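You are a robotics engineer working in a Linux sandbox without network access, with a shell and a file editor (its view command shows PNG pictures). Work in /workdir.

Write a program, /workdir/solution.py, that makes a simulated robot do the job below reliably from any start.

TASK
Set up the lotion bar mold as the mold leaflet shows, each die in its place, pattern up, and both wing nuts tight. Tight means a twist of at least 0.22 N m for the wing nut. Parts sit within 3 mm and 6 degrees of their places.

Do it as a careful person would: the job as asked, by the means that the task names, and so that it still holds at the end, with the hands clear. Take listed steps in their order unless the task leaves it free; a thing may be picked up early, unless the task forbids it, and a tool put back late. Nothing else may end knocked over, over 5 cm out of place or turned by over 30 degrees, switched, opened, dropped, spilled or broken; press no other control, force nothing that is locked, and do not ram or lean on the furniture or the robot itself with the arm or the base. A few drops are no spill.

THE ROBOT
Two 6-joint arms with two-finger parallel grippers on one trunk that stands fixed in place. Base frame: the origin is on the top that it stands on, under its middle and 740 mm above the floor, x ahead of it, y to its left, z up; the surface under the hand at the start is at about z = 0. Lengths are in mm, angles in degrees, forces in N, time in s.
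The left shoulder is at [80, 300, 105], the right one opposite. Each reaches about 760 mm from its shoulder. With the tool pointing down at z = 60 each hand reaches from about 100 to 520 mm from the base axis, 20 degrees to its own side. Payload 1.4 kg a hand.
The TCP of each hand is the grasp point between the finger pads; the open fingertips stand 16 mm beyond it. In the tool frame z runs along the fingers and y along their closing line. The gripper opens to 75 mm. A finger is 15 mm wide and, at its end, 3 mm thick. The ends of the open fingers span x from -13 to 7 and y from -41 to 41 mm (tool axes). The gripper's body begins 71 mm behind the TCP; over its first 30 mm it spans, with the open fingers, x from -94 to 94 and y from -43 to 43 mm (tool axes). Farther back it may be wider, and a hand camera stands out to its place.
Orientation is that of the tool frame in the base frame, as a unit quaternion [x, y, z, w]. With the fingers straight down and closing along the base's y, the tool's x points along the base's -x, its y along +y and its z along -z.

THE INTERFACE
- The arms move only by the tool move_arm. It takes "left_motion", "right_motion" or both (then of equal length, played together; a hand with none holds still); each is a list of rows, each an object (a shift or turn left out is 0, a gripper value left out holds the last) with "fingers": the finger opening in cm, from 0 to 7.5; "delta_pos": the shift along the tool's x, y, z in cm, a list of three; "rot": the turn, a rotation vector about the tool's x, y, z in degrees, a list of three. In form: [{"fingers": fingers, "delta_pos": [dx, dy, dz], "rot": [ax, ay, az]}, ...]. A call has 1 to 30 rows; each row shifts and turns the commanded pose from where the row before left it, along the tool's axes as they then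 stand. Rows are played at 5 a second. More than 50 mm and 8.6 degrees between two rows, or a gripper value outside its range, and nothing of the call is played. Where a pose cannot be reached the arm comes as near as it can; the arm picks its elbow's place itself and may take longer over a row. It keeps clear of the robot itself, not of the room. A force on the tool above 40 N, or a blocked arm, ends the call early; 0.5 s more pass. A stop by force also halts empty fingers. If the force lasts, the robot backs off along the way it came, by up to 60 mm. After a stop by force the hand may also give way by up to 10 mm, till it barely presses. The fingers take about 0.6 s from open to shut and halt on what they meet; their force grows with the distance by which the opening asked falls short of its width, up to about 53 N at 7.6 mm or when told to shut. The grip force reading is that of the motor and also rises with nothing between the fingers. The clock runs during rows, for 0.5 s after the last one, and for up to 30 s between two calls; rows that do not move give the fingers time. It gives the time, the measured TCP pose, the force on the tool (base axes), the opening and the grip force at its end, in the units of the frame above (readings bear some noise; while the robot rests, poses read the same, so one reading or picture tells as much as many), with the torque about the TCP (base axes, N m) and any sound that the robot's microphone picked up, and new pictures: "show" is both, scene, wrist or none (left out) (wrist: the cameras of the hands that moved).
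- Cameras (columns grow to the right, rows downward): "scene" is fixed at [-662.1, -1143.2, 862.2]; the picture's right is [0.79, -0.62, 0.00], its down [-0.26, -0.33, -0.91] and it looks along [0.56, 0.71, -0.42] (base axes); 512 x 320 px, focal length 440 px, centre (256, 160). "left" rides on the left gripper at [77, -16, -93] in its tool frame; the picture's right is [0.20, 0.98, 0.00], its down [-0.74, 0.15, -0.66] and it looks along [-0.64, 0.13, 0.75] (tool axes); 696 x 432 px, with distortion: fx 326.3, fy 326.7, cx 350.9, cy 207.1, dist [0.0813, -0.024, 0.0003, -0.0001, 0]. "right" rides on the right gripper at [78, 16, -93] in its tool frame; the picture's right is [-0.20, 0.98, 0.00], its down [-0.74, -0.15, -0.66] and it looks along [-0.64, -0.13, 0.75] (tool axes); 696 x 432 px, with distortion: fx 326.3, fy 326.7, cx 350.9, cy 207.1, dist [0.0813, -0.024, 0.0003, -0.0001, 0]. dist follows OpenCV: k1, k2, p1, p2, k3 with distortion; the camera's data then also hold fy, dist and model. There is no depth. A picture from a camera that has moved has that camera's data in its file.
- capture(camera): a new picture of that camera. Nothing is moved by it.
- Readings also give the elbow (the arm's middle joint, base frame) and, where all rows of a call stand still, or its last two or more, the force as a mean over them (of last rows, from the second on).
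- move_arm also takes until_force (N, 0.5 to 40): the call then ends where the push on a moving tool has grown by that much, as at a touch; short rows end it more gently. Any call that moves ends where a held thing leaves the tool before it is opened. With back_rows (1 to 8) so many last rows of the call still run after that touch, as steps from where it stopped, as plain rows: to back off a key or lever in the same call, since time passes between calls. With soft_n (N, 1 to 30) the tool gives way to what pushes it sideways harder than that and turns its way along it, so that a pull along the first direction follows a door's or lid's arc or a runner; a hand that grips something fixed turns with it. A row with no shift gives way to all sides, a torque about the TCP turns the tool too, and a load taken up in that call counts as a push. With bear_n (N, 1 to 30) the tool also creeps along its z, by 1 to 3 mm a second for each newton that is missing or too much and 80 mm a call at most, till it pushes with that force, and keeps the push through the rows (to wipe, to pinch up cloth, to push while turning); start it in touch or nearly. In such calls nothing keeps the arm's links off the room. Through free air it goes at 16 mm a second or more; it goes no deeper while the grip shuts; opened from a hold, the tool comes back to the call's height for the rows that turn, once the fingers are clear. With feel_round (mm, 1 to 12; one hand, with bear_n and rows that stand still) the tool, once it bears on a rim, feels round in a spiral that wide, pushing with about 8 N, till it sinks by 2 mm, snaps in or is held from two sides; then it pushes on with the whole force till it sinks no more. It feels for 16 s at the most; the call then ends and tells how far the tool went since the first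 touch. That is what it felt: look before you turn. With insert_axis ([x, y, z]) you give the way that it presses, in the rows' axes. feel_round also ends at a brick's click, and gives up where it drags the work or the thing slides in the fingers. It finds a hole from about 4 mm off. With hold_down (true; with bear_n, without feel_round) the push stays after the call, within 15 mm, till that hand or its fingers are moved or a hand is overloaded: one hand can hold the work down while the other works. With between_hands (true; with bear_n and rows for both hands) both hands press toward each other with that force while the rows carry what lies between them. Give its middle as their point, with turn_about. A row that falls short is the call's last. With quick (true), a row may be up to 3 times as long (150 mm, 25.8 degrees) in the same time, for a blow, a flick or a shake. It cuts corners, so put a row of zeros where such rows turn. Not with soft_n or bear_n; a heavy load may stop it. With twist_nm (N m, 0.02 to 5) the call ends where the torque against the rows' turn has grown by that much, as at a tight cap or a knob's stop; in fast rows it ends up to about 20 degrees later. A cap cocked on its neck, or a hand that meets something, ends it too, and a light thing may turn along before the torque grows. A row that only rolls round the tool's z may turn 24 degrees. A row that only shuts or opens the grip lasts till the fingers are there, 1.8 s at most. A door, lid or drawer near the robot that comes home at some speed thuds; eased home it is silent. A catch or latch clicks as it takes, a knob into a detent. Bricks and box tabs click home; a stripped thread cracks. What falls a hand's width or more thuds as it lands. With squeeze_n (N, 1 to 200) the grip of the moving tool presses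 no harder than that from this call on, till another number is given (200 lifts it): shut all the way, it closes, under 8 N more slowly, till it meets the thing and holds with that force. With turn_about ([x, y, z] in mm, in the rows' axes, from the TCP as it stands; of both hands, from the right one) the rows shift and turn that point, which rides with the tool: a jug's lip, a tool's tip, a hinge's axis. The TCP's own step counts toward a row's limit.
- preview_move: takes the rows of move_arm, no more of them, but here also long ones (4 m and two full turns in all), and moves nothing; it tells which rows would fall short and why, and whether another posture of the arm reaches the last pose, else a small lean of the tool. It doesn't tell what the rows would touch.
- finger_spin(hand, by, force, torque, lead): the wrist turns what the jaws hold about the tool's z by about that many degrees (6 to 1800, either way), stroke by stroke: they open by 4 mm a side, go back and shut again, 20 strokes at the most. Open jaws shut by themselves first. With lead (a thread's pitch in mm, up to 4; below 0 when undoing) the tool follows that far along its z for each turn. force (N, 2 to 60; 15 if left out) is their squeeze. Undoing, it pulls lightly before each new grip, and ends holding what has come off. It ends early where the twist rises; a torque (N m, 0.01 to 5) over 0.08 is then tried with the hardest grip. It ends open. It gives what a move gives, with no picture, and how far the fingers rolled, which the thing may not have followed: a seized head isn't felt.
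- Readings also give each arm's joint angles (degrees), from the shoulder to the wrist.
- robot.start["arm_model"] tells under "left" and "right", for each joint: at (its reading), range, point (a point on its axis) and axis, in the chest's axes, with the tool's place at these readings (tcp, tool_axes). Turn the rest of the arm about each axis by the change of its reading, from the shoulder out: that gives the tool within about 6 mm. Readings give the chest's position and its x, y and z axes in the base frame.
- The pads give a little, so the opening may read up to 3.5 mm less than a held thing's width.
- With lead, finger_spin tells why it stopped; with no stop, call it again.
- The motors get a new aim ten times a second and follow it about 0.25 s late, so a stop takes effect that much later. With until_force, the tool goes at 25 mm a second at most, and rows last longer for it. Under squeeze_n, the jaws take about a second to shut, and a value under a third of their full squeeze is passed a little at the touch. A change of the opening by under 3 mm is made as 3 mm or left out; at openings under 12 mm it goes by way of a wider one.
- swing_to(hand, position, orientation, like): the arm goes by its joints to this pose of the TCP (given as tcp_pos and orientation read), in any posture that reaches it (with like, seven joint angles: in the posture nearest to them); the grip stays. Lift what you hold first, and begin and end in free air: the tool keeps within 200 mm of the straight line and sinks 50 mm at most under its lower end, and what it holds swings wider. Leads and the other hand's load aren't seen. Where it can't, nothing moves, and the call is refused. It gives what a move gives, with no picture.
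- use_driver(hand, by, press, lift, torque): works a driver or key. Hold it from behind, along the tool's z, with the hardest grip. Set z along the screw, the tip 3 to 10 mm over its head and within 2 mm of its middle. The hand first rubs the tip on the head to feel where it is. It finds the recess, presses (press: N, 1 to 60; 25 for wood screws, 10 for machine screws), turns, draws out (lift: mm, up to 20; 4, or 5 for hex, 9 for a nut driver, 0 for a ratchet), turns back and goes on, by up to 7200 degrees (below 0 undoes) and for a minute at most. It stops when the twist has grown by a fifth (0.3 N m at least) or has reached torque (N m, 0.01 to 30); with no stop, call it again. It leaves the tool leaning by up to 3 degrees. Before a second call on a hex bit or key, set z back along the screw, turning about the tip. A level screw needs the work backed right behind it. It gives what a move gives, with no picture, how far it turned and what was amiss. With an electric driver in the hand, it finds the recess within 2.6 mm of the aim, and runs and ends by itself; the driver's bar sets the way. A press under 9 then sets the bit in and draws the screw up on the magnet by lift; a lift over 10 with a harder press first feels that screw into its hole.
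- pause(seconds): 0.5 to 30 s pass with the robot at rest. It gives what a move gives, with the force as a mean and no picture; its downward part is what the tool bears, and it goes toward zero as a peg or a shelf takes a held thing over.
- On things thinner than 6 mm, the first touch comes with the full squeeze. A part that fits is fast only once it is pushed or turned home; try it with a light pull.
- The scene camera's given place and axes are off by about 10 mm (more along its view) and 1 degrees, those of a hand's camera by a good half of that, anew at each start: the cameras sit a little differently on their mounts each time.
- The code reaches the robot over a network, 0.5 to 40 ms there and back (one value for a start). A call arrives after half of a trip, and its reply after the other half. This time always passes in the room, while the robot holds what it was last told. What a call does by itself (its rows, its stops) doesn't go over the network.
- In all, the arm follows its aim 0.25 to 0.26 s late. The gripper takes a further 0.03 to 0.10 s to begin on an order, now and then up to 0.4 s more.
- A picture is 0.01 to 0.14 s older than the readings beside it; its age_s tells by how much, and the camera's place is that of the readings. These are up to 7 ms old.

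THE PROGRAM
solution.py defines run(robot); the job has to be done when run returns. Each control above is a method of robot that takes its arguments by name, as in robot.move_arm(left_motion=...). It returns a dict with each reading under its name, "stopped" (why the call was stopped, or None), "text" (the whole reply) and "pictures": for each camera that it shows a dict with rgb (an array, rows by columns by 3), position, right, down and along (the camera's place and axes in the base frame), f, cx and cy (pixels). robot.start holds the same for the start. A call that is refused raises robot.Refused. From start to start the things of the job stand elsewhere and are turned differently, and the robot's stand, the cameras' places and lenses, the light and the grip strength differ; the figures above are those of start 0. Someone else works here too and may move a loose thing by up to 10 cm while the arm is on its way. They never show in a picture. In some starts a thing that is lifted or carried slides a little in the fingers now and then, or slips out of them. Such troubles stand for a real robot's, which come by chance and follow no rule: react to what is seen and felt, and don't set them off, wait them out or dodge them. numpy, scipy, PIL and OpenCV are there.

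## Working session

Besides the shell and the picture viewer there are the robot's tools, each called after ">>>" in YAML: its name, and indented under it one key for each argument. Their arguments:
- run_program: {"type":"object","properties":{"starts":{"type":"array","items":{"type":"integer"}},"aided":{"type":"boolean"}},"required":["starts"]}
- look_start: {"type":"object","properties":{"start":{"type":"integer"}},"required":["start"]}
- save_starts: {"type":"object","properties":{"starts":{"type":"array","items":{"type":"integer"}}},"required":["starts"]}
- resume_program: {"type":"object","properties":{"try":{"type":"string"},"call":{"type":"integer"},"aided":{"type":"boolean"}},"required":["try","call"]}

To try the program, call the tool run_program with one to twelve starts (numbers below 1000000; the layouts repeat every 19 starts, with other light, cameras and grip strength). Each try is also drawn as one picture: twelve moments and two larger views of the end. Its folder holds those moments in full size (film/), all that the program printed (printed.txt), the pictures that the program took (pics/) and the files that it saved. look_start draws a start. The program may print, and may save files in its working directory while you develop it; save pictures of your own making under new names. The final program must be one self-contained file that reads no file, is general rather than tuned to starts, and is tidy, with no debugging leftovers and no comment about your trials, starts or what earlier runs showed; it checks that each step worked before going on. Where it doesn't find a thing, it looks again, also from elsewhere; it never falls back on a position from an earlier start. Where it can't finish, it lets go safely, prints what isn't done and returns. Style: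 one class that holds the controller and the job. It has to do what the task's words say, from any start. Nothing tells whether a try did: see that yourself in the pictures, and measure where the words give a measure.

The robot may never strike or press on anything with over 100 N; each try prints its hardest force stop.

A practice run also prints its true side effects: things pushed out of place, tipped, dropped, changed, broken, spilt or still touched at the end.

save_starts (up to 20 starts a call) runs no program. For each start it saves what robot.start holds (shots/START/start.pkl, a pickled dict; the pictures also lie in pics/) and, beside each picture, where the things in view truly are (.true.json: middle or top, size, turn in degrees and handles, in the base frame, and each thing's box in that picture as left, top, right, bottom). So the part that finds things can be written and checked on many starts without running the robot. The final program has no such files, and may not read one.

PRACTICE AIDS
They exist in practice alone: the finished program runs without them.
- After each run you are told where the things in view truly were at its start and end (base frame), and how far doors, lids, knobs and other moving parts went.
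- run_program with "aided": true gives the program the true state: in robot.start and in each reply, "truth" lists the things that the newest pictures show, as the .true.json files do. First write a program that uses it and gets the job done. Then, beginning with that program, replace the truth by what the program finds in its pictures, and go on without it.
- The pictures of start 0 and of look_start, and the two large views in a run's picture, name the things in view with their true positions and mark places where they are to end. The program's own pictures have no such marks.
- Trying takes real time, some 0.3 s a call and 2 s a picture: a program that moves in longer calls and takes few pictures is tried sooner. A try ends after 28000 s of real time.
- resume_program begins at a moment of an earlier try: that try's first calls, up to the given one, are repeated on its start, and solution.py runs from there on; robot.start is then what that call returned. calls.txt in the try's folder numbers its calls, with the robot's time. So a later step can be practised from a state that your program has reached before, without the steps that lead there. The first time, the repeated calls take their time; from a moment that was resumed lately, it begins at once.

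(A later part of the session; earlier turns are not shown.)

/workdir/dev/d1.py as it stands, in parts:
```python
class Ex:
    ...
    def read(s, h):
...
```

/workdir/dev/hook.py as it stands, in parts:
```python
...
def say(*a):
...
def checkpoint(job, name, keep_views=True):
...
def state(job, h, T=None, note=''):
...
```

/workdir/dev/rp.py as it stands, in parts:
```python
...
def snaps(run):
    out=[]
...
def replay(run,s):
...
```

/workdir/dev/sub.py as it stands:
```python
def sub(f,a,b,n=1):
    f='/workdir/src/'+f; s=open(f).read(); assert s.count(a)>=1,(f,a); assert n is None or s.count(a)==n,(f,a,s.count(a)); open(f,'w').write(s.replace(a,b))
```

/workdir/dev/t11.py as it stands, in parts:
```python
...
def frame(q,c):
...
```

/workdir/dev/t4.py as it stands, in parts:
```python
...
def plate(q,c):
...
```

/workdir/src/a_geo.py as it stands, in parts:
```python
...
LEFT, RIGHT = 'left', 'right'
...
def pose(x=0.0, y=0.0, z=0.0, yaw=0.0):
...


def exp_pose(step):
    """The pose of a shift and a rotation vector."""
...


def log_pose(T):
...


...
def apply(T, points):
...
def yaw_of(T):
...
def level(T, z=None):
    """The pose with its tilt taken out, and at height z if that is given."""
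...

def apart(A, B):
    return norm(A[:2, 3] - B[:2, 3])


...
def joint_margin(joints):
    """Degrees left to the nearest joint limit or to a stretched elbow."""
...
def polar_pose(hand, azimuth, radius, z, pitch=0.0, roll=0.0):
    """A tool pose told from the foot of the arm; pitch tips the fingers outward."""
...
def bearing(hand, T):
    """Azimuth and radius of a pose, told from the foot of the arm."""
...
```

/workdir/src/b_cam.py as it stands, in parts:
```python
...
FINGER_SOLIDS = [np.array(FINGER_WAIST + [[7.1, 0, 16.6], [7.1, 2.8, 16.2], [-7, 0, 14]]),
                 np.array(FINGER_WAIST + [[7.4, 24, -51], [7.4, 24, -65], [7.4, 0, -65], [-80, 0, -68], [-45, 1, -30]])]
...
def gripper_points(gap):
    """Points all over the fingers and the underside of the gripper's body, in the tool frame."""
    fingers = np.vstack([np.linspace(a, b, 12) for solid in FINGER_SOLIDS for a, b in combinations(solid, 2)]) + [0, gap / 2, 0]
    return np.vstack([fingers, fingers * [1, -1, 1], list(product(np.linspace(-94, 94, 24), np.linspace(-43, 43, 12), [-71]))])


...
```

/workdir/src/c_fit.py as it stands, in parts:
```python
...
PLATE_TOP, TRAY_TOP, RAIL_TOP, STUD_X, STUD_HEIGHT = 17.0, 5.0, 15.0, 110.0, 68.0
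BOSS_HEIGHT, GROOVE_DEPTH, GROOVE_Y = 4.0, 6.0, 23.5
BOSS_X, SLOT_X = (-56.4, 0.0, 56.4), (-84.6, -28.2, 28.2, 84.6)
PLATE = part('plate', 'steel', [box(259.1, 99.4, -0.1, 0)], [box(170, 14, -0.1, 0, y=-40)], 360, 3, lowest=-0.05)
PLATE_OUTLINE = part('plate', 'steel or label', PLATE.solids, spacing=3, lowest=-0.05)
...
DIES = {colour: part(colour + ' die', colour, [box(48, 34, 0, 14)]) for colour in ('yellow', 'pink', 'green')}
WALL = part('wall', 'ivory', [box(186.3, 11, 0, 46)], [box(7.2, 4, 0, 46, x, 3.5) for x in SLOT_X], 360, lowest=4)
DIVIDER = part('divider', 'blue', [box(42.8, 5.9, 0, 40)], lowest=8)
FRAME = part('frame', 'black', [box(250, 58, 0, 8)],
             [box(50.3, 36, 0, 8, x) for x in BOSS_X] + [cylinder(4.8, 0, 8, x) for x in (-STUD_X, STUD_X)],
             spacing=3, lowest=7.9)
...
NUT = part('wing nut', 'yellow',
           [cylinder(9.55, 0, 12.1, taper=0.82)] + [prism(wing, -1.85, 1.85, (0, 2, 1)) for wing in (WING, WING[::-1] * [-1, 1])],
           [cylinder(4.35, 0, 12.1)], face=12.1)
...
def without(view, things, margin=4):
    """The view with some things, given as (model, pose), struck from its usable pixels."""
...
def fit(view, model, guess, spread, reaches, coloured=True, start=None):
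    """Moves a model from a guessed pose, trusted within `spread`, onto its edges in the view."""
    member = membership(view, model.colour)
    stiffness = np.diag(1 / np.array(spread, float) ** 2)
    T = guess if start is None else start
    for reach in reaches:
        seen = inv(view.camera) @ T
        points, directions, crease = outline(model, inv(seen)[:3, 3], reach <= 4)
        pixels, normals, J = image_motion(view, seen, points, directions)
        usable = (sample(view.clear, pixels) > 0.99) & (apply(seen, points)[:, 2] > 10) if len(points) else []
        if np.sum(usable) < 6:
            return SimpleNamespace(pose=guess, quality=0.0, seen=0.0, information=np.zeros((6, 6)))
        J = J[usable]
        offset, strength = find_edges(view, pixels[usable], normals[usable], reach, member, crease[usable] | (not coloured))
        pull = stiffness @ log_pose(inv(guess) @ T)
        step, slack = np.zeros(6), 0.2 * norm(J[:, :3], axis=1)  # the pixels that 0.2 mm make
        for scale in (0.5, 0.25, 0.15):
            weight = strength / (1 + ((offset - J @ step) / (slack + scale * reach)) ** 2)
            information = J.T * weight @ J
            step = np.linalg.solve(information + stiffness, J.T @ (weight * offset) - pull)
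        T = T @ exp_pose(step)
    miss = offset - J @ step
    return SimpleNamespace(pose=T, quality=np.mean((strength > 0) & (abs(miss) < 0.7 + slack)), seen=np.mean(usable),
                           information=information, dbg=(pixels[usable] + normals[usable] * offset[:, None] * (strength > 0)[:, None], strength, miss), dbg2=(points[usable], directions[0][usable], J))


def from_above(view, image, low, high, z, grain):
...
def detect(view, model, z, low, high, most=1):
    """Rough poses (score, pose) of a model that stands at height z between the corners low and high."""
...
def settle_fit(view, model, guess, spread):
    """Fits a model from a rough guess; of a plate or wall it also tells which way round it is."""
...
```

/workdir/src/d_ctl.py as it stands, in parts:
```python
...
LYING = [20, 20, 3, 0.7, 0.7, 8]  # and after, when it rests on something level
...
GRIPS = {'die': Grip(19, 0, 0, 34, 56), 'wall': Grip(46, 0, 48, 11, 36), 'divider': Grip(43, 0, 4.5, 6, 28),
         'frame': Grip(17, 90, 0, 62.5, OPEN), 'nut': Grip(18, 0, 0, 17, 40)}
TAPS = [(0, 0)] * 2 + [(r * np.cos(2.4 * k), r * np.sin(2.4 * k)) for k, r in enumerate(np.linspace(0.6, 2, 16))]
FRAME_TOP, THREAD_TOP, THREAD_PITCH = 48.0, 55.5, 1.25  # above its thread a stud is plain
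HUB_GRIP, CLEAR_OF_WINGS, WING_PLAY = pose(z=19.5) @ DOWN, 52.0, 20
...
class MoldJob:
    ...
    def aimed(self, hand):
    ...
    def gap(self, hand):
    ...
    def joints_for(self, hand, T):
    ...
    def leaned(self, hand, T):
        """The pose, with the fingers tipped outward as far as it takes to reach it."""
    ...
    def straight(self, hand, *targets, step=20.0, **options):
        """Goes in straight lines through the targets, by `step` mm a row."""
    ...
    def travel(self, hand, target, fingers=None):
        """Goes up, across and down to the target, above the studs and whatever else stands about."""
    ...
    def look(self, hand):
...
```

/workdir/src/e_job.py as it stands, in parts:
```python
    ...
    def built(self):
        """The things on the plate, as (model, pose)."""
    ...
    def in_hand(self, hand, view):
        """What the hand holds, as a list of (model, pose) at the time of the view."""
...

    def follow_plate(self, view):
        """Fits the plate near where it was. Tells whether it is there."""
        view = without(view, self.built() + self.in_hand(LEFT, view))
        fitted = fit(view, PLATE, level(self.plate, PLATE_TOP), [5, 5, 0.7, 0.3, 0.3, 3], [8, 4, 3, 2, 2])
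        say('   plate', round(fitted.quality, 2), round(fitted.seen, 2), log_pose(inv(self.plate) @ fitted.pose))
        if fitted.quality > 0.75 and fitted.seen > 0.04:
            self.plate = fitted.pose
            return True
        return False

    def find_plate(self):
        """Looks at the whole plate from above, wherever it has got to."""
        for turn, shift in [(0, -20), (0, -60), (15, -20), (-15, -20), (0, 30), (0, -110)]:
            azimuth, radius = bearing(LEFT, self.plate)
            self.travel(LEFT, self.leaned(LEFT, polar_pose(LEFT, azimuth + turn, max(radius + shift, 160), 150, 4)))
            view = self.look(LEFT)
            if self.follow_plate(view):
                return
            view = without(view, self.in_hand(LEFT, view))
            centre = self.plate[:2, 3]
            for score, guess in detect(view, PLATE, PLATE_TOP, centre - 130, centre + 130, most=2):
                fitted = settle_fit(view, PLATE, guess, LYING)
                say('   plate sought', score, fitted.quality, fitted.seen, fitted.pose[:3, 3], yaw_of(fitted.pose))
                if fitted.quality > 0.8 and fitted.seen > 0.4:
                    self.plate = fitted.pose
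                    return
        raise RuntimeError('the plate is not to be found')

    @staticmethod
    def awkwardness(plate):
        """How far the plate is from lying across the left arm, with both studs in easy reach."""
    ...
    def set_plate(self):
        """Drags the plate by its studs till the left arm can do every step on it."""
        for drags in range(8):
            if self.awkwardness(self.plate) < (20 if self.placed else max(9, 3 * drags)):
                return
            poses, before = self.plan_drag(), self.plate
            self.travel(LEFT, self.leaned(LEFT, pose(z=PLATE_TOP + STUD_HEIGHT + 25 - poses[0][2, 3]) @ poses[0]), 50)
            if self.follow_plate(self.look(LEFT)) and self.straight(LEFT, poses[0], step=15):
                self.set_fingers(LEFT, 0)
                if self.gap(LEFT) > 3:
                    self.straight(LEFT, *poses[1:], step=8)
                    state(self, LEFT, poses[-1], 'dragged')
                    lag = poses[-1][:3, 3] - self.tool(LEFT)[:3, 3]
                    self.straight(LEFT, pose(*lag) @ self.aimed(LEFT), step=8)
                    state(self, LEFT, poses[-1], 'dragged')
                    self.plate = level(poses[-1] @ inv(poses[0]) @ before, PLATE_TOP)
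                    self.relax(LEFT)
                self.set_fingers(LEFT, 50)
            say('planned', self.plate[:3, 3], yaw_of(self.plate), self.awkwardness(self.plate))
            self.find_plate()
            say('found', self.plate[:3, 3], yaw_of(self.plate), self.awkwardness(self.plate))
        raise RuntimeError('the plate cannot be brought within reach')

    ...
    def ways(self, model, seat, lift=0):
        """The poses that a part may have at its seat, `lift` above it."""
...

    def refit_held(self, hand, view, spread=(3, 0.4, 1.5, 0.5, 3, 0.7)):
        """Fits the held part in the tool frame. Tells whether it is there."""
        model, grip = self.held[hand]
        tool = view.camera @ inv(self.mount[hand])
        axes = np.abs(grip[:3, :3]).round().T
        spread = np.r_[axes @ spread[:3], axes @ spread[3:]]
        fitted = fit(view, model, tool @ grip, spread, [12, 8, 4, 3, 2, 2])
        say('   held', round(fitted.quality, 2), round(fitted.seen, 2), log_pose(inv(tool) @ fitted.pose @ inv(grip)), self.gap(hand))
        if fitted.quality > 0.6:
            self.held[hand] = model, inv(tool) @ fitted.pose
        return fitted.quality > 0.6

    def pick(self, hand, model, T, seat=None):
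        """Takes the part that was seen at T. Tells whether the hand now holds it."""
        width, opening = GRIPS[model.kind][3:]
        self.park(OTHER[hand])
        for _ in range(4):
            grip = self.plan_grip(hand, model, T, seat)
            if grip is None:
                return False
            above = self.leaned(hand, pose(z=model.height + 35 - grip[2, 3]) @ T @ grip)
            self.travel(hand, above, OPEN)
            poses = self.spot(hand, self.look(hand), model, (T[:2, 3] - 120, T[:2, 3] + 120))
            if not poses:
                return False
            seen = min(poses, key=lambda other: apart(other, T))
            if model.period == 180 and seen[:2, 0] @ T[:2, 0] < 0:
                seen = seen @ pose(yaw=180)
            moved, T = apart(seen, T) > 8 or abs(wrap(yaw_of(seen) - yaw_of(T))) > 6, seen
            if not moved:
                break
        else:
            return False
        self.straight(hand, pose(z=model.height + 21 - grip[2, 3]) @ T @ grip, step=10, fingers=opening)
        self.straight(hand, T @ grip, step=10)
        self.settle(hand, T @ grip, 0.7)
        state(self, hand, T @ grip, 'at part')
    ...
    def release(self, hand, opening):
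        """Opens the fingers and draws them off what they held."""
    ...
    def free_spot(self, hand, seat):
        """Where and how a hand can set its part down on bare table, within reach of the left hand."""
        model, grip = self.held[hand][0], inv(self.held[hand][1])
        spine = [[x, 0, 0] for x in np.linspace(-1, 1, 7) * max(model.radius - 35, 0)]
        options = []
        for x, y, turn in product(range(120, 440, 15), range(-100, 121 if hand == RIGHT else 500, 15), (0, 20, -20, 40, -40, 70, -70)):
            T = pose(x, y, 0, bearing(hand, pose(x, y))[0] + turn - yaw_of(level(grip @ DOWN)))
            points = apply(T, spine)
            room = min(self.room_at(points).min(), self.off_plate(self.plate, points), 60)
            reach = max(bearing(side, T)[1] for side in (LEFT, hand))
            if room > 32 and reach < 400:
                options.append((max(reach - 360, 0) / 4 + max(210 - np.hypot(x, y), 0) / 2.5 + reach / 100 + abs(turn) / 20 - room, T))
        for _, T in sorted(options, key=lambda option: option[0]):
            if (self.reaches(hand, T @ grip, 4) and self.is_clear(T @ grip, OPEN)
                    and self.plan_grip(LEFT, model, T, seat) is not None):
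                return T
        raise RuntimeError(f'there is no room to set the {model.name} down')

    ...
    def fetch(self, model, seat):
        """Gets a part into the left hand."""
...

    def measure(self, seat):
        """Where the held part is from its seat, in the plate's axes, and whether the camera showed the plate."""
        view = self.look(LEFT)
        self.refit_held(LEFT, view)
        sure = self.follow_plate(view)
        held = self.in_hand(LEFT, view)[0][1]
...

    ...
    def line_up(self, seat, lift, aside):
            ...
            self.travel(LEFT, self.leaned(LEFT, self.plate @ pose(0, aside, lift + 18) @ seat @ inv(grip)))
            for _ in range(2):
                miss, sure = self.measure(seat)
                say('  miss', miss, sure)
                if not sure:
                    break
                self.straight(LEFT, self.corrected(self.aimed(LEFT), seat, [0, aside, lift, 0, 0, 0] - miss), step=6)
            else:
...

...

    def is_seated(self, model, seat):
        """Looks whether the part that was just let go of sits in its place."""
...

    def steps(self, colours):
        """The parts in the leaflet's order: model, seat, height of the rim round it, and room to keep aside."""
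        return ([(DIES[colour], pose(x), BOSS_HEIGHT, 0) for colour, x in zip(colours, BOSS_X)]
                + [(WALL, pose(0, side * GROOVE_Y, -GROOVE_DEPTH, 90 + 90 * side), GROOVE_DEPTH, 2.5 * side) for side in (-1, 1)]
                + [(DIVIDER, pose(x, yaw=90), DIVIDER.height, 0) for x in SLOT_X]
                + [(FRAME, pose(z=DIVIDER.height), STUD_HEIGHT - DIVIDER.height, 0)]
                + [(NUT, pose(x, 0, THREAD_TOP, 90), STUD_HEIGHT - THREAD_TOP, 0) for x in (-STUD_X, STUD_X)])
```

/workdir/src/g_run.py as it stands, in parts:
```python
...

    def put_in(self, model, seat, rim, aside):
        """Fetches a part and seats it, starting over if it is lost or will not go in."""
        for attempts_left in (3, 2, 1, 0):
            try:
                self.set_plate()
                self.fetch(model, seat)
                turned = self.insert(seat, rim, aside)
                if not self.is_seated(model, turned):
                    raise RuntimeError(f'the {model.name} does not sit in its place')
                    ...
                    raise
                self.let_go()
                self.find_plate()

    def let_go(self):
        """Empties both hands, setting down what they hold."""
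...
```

View /workdir/g.png

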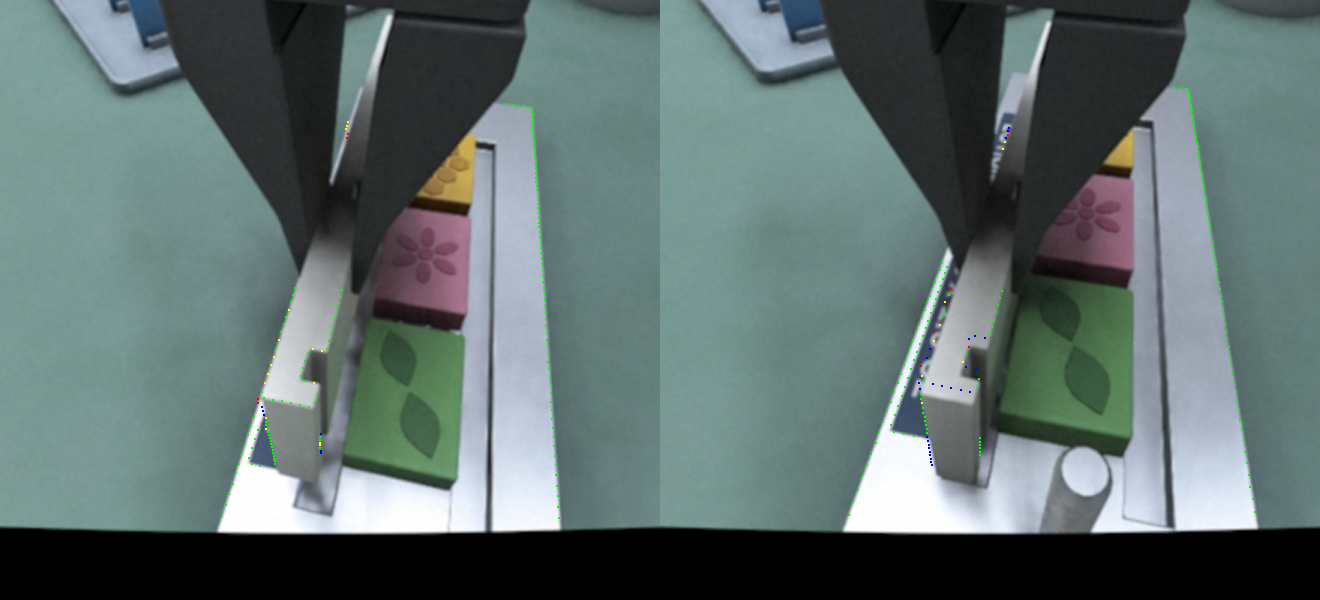

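```bash
cd /workdir/dev && python3 - <<'E'
from sub import sub
import re
# gripper shape
sub('b_cam.py','''    """Points all over the fingers and the underside of the gripper's body, in the tool frame."""
    fingers = np.vstack([np.linspace(a, b, 12) for solid in FINGER_SOLIDS for a, b in combinations(solid, 2)]) + [0, gap / 2, 0]
    return np.vstack([fingers, fingers * [1, -1, 1], list(product(np.linspace(-94, 94, 24), np.linspace(-43, 43, 12), [-71]))])
''','''    """Points all over the fingers and the underside of the gripper, whose far side hangs lower, in the tool frame."""
    fingers = np.vstack([np.linspace(a, b, 12) for solid in FINGER_SOLIDS for a, b in combinations(solid, 2)]) + [0, gap / 2, 0]
    body = [(x, y, -71 if x > -60 else -45) for x, y in product(np.linspace(-100, 94, 26), np.linspace(-48, 48, 13))]
    return np.vstack([fingers, fingers * [1, -1, 1], body])
''')
# fit: weakest direction
sub('c_fit.py','''    """Moves a model from a guessed pose, trusted within `spread`, onto its edges in the view."""''',
'''    """Moves a model from a guessed pose, trusted within `spread`, onto its edges in the view.

    `quality` is the share of edge points that match, and `across` is that share for the edges across the model.
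    """''')
sub('c_fit.py','quality=0.0, seen=0.0,','quality=0.0, across=0.0, seen=0.0,')
sub('c_fit.py','''    miss = offset - J @ step
    return SimpleNamespace(pose=T, quality=np.mean((strength > 0) & (abs(miss) < 0.7 + slack)), seen=np.mean(usable),
''','''    miss = offset - J @ step
    matched = (strength > 0) & (abs(miss) < 0.7 + slack)
    across = matched[abs(directions[0][usable, 1]) > 0.9]
    return SimpleNamespace(pose=T, quality=matched.mean(), across=across.mean() if len(across) > 4 else 1.0, seen=np.mean(usable),
''')
sub('c_fit.py','BOSS_HEIGHT, GROOVE_DEPTH, GROOVE_Y = 4.0,','BOSS_HEIGHT, GROOVE_DEPTH, GROOVE_Y = 5.0,')
s=open('/workdir/src/e_job.py').read()
def cut(s,a,b,new):
    i=s.index(a); j=s.index(b,i) if b else len(s); return s[:i]+new+s[j:]
s=cut(s,'    def follow_plate','    @staticmethod\n    def awkwardness','''    def follow_plate(self, view):
        """Fits the plate near where it was. Tells whether it is there."""
        view = without(view, self.built() + self.in_hand(LEFT, view))
        for slack, reaches in (5, [8, 4, 3, 2, 2]), (15, [32, 24, 16, 8, 4, 3, 2]):
            fitted = fit(view, PLATE, level(self.plate, PLATE_TOP), [slack, slack, 0.7, 0.3, 0.3, 3], reaches)
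            say('   plate', round(fitted.quality, 2), round(fitted.across, 2), round(fitted.seen, 2), log_pose(inv(self.plate) @ fitted.pose))
            if fitted.quality > 0.75 and fitted.across > 0.6 and fitted.seen > 0.04:
                self.plate = fitted.pose
                return True
        return False

    def find_plate(self):
        """Looks at the whole plate from above, wherever it has got to."""
        last = self.plate
        azimuth, radius = bearing(LEFT, last)
        for turn, shift in [(0, -20), (0, -60), (15, -20), (-15, -20), (0, 30), (0, -110)]:
            self.travel(LEFT, self.leaned(LEFT, polar_pose(LEFT, azimuth + turn, max(radius + shift, 160), 150, 4)))
            view = self.look(LEFT)
            bare = without(view, self.in_hand(LEFT, view))
            guesses = [turned_like(settle_fit(bare, PLATE_OUTLINE, guess, LYING).pose, last)
                       for _, guess in detect(bare, PLATE, PLATE_TOP, last[:2, 3] - 130, last[:2, 3] + 130)]
            for self.plate in guesses + [last]:
                if self.follow_plate(view):
                    return
        raise RuntimeError('the plate is not to be found')

''')
s=s.replace('''                    lag = poses[-1][:3, 3] - self.tool(LEFT)[:3, 3]
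                    self.straight(LEFT, pose(*lag) @ self.aimed(LEFT), step=8)
                    state(self, LEFT, poses[-1], 'dragged')
                    self.plate = level(poses[-1] @ inv(poses[0]) @ before, PLATE_TOP)
''','''                    for _ in range(2):
                        lag = poses[-1][:3, 3] - self.tool(LEFT)[:3, 3]
                        self.straight(LEFT, pose(*0.6 * lag) @ self.aimed(LEFT), step=5)
                        state(self, LEFT, poses[-1], 'dragged')
                    self.plate = level(poses[-1] @ inv(poses[0]) @ before, PLATE_TOP)
''')
s=s.replace('''            if self.follow_plate(self.look(LEFT)) and self.straight(LEFT, poses[0], step=15):''','''            if self.follow_plate(self.look(LEFT)) and apart(self.plate, before) < 8 and self.straight(LEFT, poses[0], step=15):''')
s=s.replace('''            if model.period == 180 and seen[:2, 0] @ T[:2, 0] < 0:
                seen = seen @ pose(yaw=180)
''','''            if model.period == 180:
                seen = turned_like(seen, T)
''')
s=cut(s,'    def refit_held','    def pick','''    def refit_held(self, hand, view):
        """Fits the held part in the tool frame, where it may have slid or pivoted. Tells whether it is there."""
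        model, grip = self.held[hand]
        tool = view.camera @ inv(self.mount[hand])
        axes = np.abs(grip[:3, :3]).round().T
        spread = np.r_[axes @ [2, 0.4, 1.2, ], axes @ [0.5, 2, 0.7]]
        best = fit(view, model, tool @ grip, spread, [4, 3, 2, 2])
        if best.quality < 0.75 or best.across < 0.6:
            for x, z, pitch in sorted(product((0, -2.5, 2.5), (0, 3, -3, 6), (0, -4, 4, -8, 8)), key=norm):
                other = fit(view, model, tool @ exp_pose([x, 0, z, 0, pitch, 0]) @ grip, spread, [4, 4, 3, 2])
                if other.quality > 0.7 and other.quality + other.across > best.quality + best.across + 0.08:
                    best = other
                if best.quality > 0.92 and best.across > 0.85:
                    break
            say('   held sought')
        say('   held', round(best.quality, 2), round(best.across, 2), log_pose(inv(tool) @ best.pose @ inv(grip)), self.gap(hand))
        if best.quality > 0.6:
            self.held[hand] = model, inv(tool) @ best.pose
        return best.quality > 0.6

'''.replace('1.2, ]','1.2]'))
s=s.replace('''            if room > 32 and reach < 400:''','''            if room > 32 and reach < 400 and bearing(LEFT, T)[1] > 210:''')
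s=cut(s,'    def measure','    def is_seated','''    def measure(self, seat, trim=np.eye(4)):
        """Where the held part is from its seat, in the plate's axes, and whether the camera showed the plate."""
        view = self.look(LEFT)
        self.refit_held(LEFT, view)
        sure = self.follow_plate(view)
        held = self.in_hand(LEFT, view)[0][1] @ trim
        return log_pose(inv(self.plate @ pose(*seat[:3, 3])) @ held @ pose(yaw=-yaw_of(seat))), sure

    def corrected(self, aim, change):
        """An aim that moves the held part by `change` more, in the plate's axes and about its own origin."""
        origin = pose(*(aim @ self.held[LEFT][1])[:3, 3], yaw_of(self.plate))
        return origin @ exp_pose(change) @ inv(origin) @ aim

    def line_up(self, seat, lift, aside):
        """Brings the held part over its seat. Gives the seat, turned as the part is."""
        for attempt in range(3):
            if attempt:
                self.find_plate()
            model, grip = self.held[LEFT]
            way = max(self.ways(model, seat), key=lambda T: joint_margin(self.joints_for(LEFT, T @ inv(grip))))
            if not self.reaches(LEFT, way @ inv(grip), 0):
                break
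            seat = inv(self.plate) @ way
            self.travel(LEFT, self.leaned(LEFT, self.plate @ pose(0, aside, lift + 18) @ seat @ inv(grip)))
            for _ in range(2):
                miss, sure = self.measure(seat)
                say('  miss', miss, sure)
                if not sure:
                    break
                self.straight(LEFT, self.corrected(self.aimed(LEFT), [0, aside, lift, 0, 0, 0] - miss), step=6)
            else:
                return seat
        raise RuntimeError(f'the {model.name} cannot be brought over its place')

    def touch_rim(self, seat, rim):
        """Rests the held part on the rim beside its seat. That tells its distance better than the camera does.

        Gives the step from the part's pose as it is seen to its true one.
        """
        model, hover = self.held[LEFT][0], self.aimed(LEFT)
        self.straight(LEFT, pose(z=-9) @ hover, step=3)
        view = self.look(LEFT)
        self.refit_held(LEFT, view)
        sure = self.follow_plate(view)
        seen = self.in_hand(LEFT, view)[0][1]
        resting = self.plate @ level(inv(self.plate) @ seen, seat[2, 3] + rim)
        trim = inv(seen) @ fit(view, model, resting, [4, 4, 0.02, 1, 12 / model.radius, 2], [6, 4, 3, 2]).pose
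        say('  trim', log_pose(trim), self.reply['left_contact_force'][2])
        self.straight(LEFT, pose(z=4) @ hover, hover, step=6)
        return trim if sure and norm(trim[:3, 3]) < 5 else np.eye(4)

    def tap_in(self, seat, goal, trim):
        """Taps the held part on a ledge, aiming at a goal that lies below it, till it passes. Gives its miss."""
        model = self.held[LEFT][0]
        aim = self.corrected(self.aimed(LEFT), goal - self.measure(seat, trim)[0])
        underside = apply(pose(yaw=yaw_of(seat)), model.corners * [1, 1, 0])
        wanted = apply(exp_pose(goal), underside)[:, 2]
        leading = underside[wanted < wanted.min() + 1]
        for dx, dy in TAPS:
            self.straight(LEFT, pose(z=9) @ aim, aim, step=3)
            miss = self.measure(seat, trim)[0]
            left = apply(exp_pose(miss), leading)[:, 2].max() - wanted.min()
            say('  tap', np.array([dx, dy]), miss - goal, round(left, 1), self.reply['left_contact_force'][2])
            if left < TAP_DEPTH - 2:
                return miss
            self.straight(LEFT, pose(z=9) @ aim)
            aim = self.corrected(aim, (goal + [dx, dy, 0, 0, 0, 0] - miss) * [0.8, 0.8, 0, 0.6, 0.6, 0.8])
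        raise RuntimeError(f'the {model.name} does not go into its place')

    def insert(self, model, seat, ledges, aside):
        """Takes the held part past the ledges over its seat, pushes it home and lets go."""
        seat = self.line_up(seat, ledges[0] + 3, aside)
        trim = self.touch_rim(seat, ledges[0]) if aside else np.eye(4)
        # A wall goes in with the end under the camera first, and is slid against the end of its groove.
        near = np.sign(self.tool(LEFT)[:3, 0] @ self.plate[:3, 0])
        slant = np.array([-4 * near, 0, 4.9, 0, 3 * near, 0]) * (model is WALL)
        for ledge in ledges:
            miss = self.tap_in(seat, slant + [0, 0, ledge - TAP_DEPTH, 0, 0, 0], trim)
        if model is WALL:
            slid = self.corrected(self.aimed(LEFT), [3.5 * near - miss[0], 0, 0, 0, 0, 0])
            self.straight(LEFT, slid, self.corrected(slid, -slant * [0, 0, 1, 0, 1, 0]), step=1.5)
            miss = self.measure(seat, trim)[0]
            say('  slid', miss, self.reply['left_contact_force'])
        for push in (2, 4, 6):
            lag = self.tool(LEFT)[2, 3] - self.aimed(LEFT)[2, 3]
            self.straight(LEFT, pose(z=lag - miss[2] - push) @ self.aimed(LEFT), step=5)
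            miss = self.measure(seat, trim)[0]
            say('  home', miss, self.reply['left_contact_force'])
            if miss[2] < (4 if model is NUT else 1.5):
                break
        else:
            raise RuntimeError(f'the {model.name} sticks on its way in')
        self.straight(LEFT, pose(z=-0.5) @ self.tool(LEFT))
        self.release(LEFT, GRIPS[model.kind].width + 8)
        return seat

''')
s=cut(s,'    def steps',None,'''    def steps(self, colours):
        """The parts in the leaflet's order: model, seat, heights of the ledges over it, and room to keep aside."""
        return ([(DIES[colour], pose(x), [BOSS_HEIGHT], 3) for colour, x in zip(colours, BOSS_X)]
                + [(WALL, pose(0, side * GROOVE_Y, -GROOVE_DEPTH, 90 + 90 * side), [GROOVE_DEPTH], 2.5 * side) for side in (-1, 1)]
                + [(DIVIDER, pose(x, yaw=90), [DIVIDER.height], 0) for x in SLOT_X]
                + [(FRAME, pose(z=DIVIDER.height), [STUD_HEIGHT - DIVIDER.height, FRAME.height], 0)]
                + [(NUT, pose(x, 0, THREAD_TOP, 90), [STUD_HEIGHT - THREAD_TOP], 0) for x in (-STUD_X, STUD_X)])
''')
open('/workdir/src/e_job.py','w').write(s)
sub('a_geo.py','''def apart(A, B):''','''def turned_like(T, other):
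    """The pose, or the same turned half round if that is more like the other one."""
    return T @ pose(yaw=180) if T[:2, 0] @ other[:2, 0] < 0 else T


def apart(A, B):''')
sub('d_ctl.py','''FRAME_TOP, THREAD_TOP''','''TAP_DEPTH = 5.0
FRAME_TOP, THREAD_TOP''')
sub('g_run.py','''    def put_in(self, model, seat, rim, aside):''','''    def put_in(self, model, seat, ledges, aside):''')
sub('g_run.py','''        for attempts_left in (3, 2, 1, 0):
            try:
                self.set_plate()
                self.fetch(model, seat)
                turned = self.insert(seat, rim, aside)
''','''        for attempts_left in range(5, -1, -1):
            try:
                if not self.held[LEFT]:
                    self.set_plate()
                    self.fetch(model, seat)
                checkpoint(self, f'got{len(self.placed)}', False)
                turned = self.insert(model, seat, ledges, aside)
''')
sub('g_run.py','''                self.let_go()
                self.find_plate()
''','''                if self.held[RIGHT] or attempts_left % 2 == 0:
                    self.let_go()
                self.find_plate()
''')
E
cat > r1.py <<'E'
# replay held/plate fits of a run
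from rp import *
import time
run=sys.argv[1]; held=None
for s in snaps(run):
    if int(sys.argv[2])<=s[0]<=int(sys.argv[3]):
        job,h,v=replay(run,s)
        if held and job.held[h]: job.held[h]=held
        t=time.time(); print(s[0],end='')
        if job.held[h]: job.refit_held(h,v); held=job.held[h]; print('      ',log_pose(held[1]@inv(pose(0,0,0)))[:3],round(time.time()-t,2))
        else: job.follow_plate(v)
E
python3 r1.py 032_start19 286 302; python3 r1.py 032_start21 83 97; python3 s1.py | cut -c1-110
```

```text
288   held 0.97 1.0 [ 1.11  0.19  0.56  0.13 -0.5   0.19] 10.5
       [-47.29  -0.07  46.14] 0.01
292   held 0.89 1.0 [ 0.15  0.   -1.49 -0.31  1.99  0.06] 10.5
       [-45.51   0.14  46.26] 0.01
294   held 0.76 1.0 [-0.38 -0.04  0.59 -0.08 -0.14  0.26] 10.5
       [-46.    -0.04  46.73] 0.01
296   held 0.78 1.0 [ 0.07  0.07 -0.26  0.03 -0.04 -0.15] 10.5
       [-45.96   0.13  46.45] 0.01
298   held 0.75 1.0 [-0.33 -0.15 -0.02 -0.25  0.87  0.4 ] 10.5
       [-45.58  -0.12  47.13] 0.01
301   held 0.78 1.0 [ 0.03 -0.03 -0.28  0.02  0.3  -0.04] 10.5
       [-45.3   -0.14  47.08] 0.01
87   plate 0.86 0.04 0.77 [-0.54 -1.79 -0.4   0.13  0.15  1.77]
   plate 1.0 1.0 0.79 [-15.4   -2.31  -0.57   0.04   0.15   1.75]
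90   plate 0.73 0.0 0.78 [ 0.    0.23 -0.38  0.07 -0.08 -0.05]
   plate 0.99 0.96 0.75 [-15.38   0.2   -0.49   0.05  -0.2    0.  ]
93   plate 0.85 0.0 0.76 [ 0.    1.31 -0.31  0.05 -0.05 -0.25]
   plate 1.0 1.0 0.78 [-15.72   1.31  -0.56  -0.04  -0.06  -0.27]
96   plate 0.72 0.0 0.78 [ 0.   -0.86 -0.06  0.03 -0.03  0.18]
   plate 0.97 0.92 0.73 [-15.53  -0.96  -0.17   0.    -0.17   0.23]
0 2 [297. 122.] 47 [-37. 297.] 0 [150, 5] [0, 0, [150, 5]] [0, [150, 5]] False 1
1 0 [293. 201.] 55 [-23. 253.] 6 [135, 80] [0, 0, [180, 65]] [0, [135, 80]] False 1
2 3 [319. 111.] -133 [-36. 321.] 3 [165, -10] [0, 0, [180, -10]] [0, [165, -10]] False 1
3 1 [299. 159.] 45 [-31. 277.] 8 [210, -25] [0, 0, [210, -25]] [0, [210, -25]] False 1
4 1 [298. 167.] -129 [-29. 273.] 4 [210, -10] [0, 0, [210, -10]] [0, [210, -10]] False 1
5 0 [314.  98.] 47 [-38. 325.] 5 [150, -10] [0, 0, [150, -10]] [0, [150, -10]] False 1
6 1 [271. 164.] 43 [-33. 251.] 8 [210, -25] [0, 0, [210, -25]] [0, [210, -25]] False 1
7 1 [337. 157.] -113 [-27. 311.] 0 [210, 5] [0, 0, [210, 5]] [0, [210, 5]] False 2
8 1 [268. 169.] -130 [-32. 246.] 3 [285, 20] [0, 0, [285, 20]] [0, [285, 20]] False 1
9 2 [339. 182.] 61 [-23. 303.] 0 [210, 35] [0, 0, [210, 35]] [0, [210, 35]] False 1
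10 1 [354. 195.] 65 [-20. 312.] 0 [210, 35] [0, 0, [210, 35]] [0, [210, 35]] False 1
11 1 [319. 100.] -137 [-38. 327.] 8 [195, -40] [0, 0, [195, -40]] [0, [180, -40]] False 2
12 2 [329. 200.] -114 [-20. 287.] 0 [165, 35] [0, 0, [165, 35]] [0, [165, 35]] False 1
13 2 [332. 140.] -115 [-30. 316.] 0 [210, -10] [0, 0, [210, -10]] [0, [210, -10]] False 1
14 1 [286. 154.] -127 [-33. 269.] 0 [165, -40] [0, 0, [165, -40]] [0, [165, -55]] False 1
15 1 [286. 168.] -135 [-30. 262.] 8 [270, -10] [0, 0, [210, -25]] [0, [270, -10]] False 1
16 2 [304. 122.] -132 [-36. 302.] 0 [195, -40] [0, 0, [195, -40]] [0, [195, -40]] False 1
17 1 [287. 196.] -101 [-25. 250.] 8 [150, 80] [0, 0, [150, 80]] [0, [150, 80]] False 1
18 2 [311. 116.] -136 [-36. 311.] 4 [135, -55] [0, 0, [135, -55]] [0, [135, -55]] False 1
```

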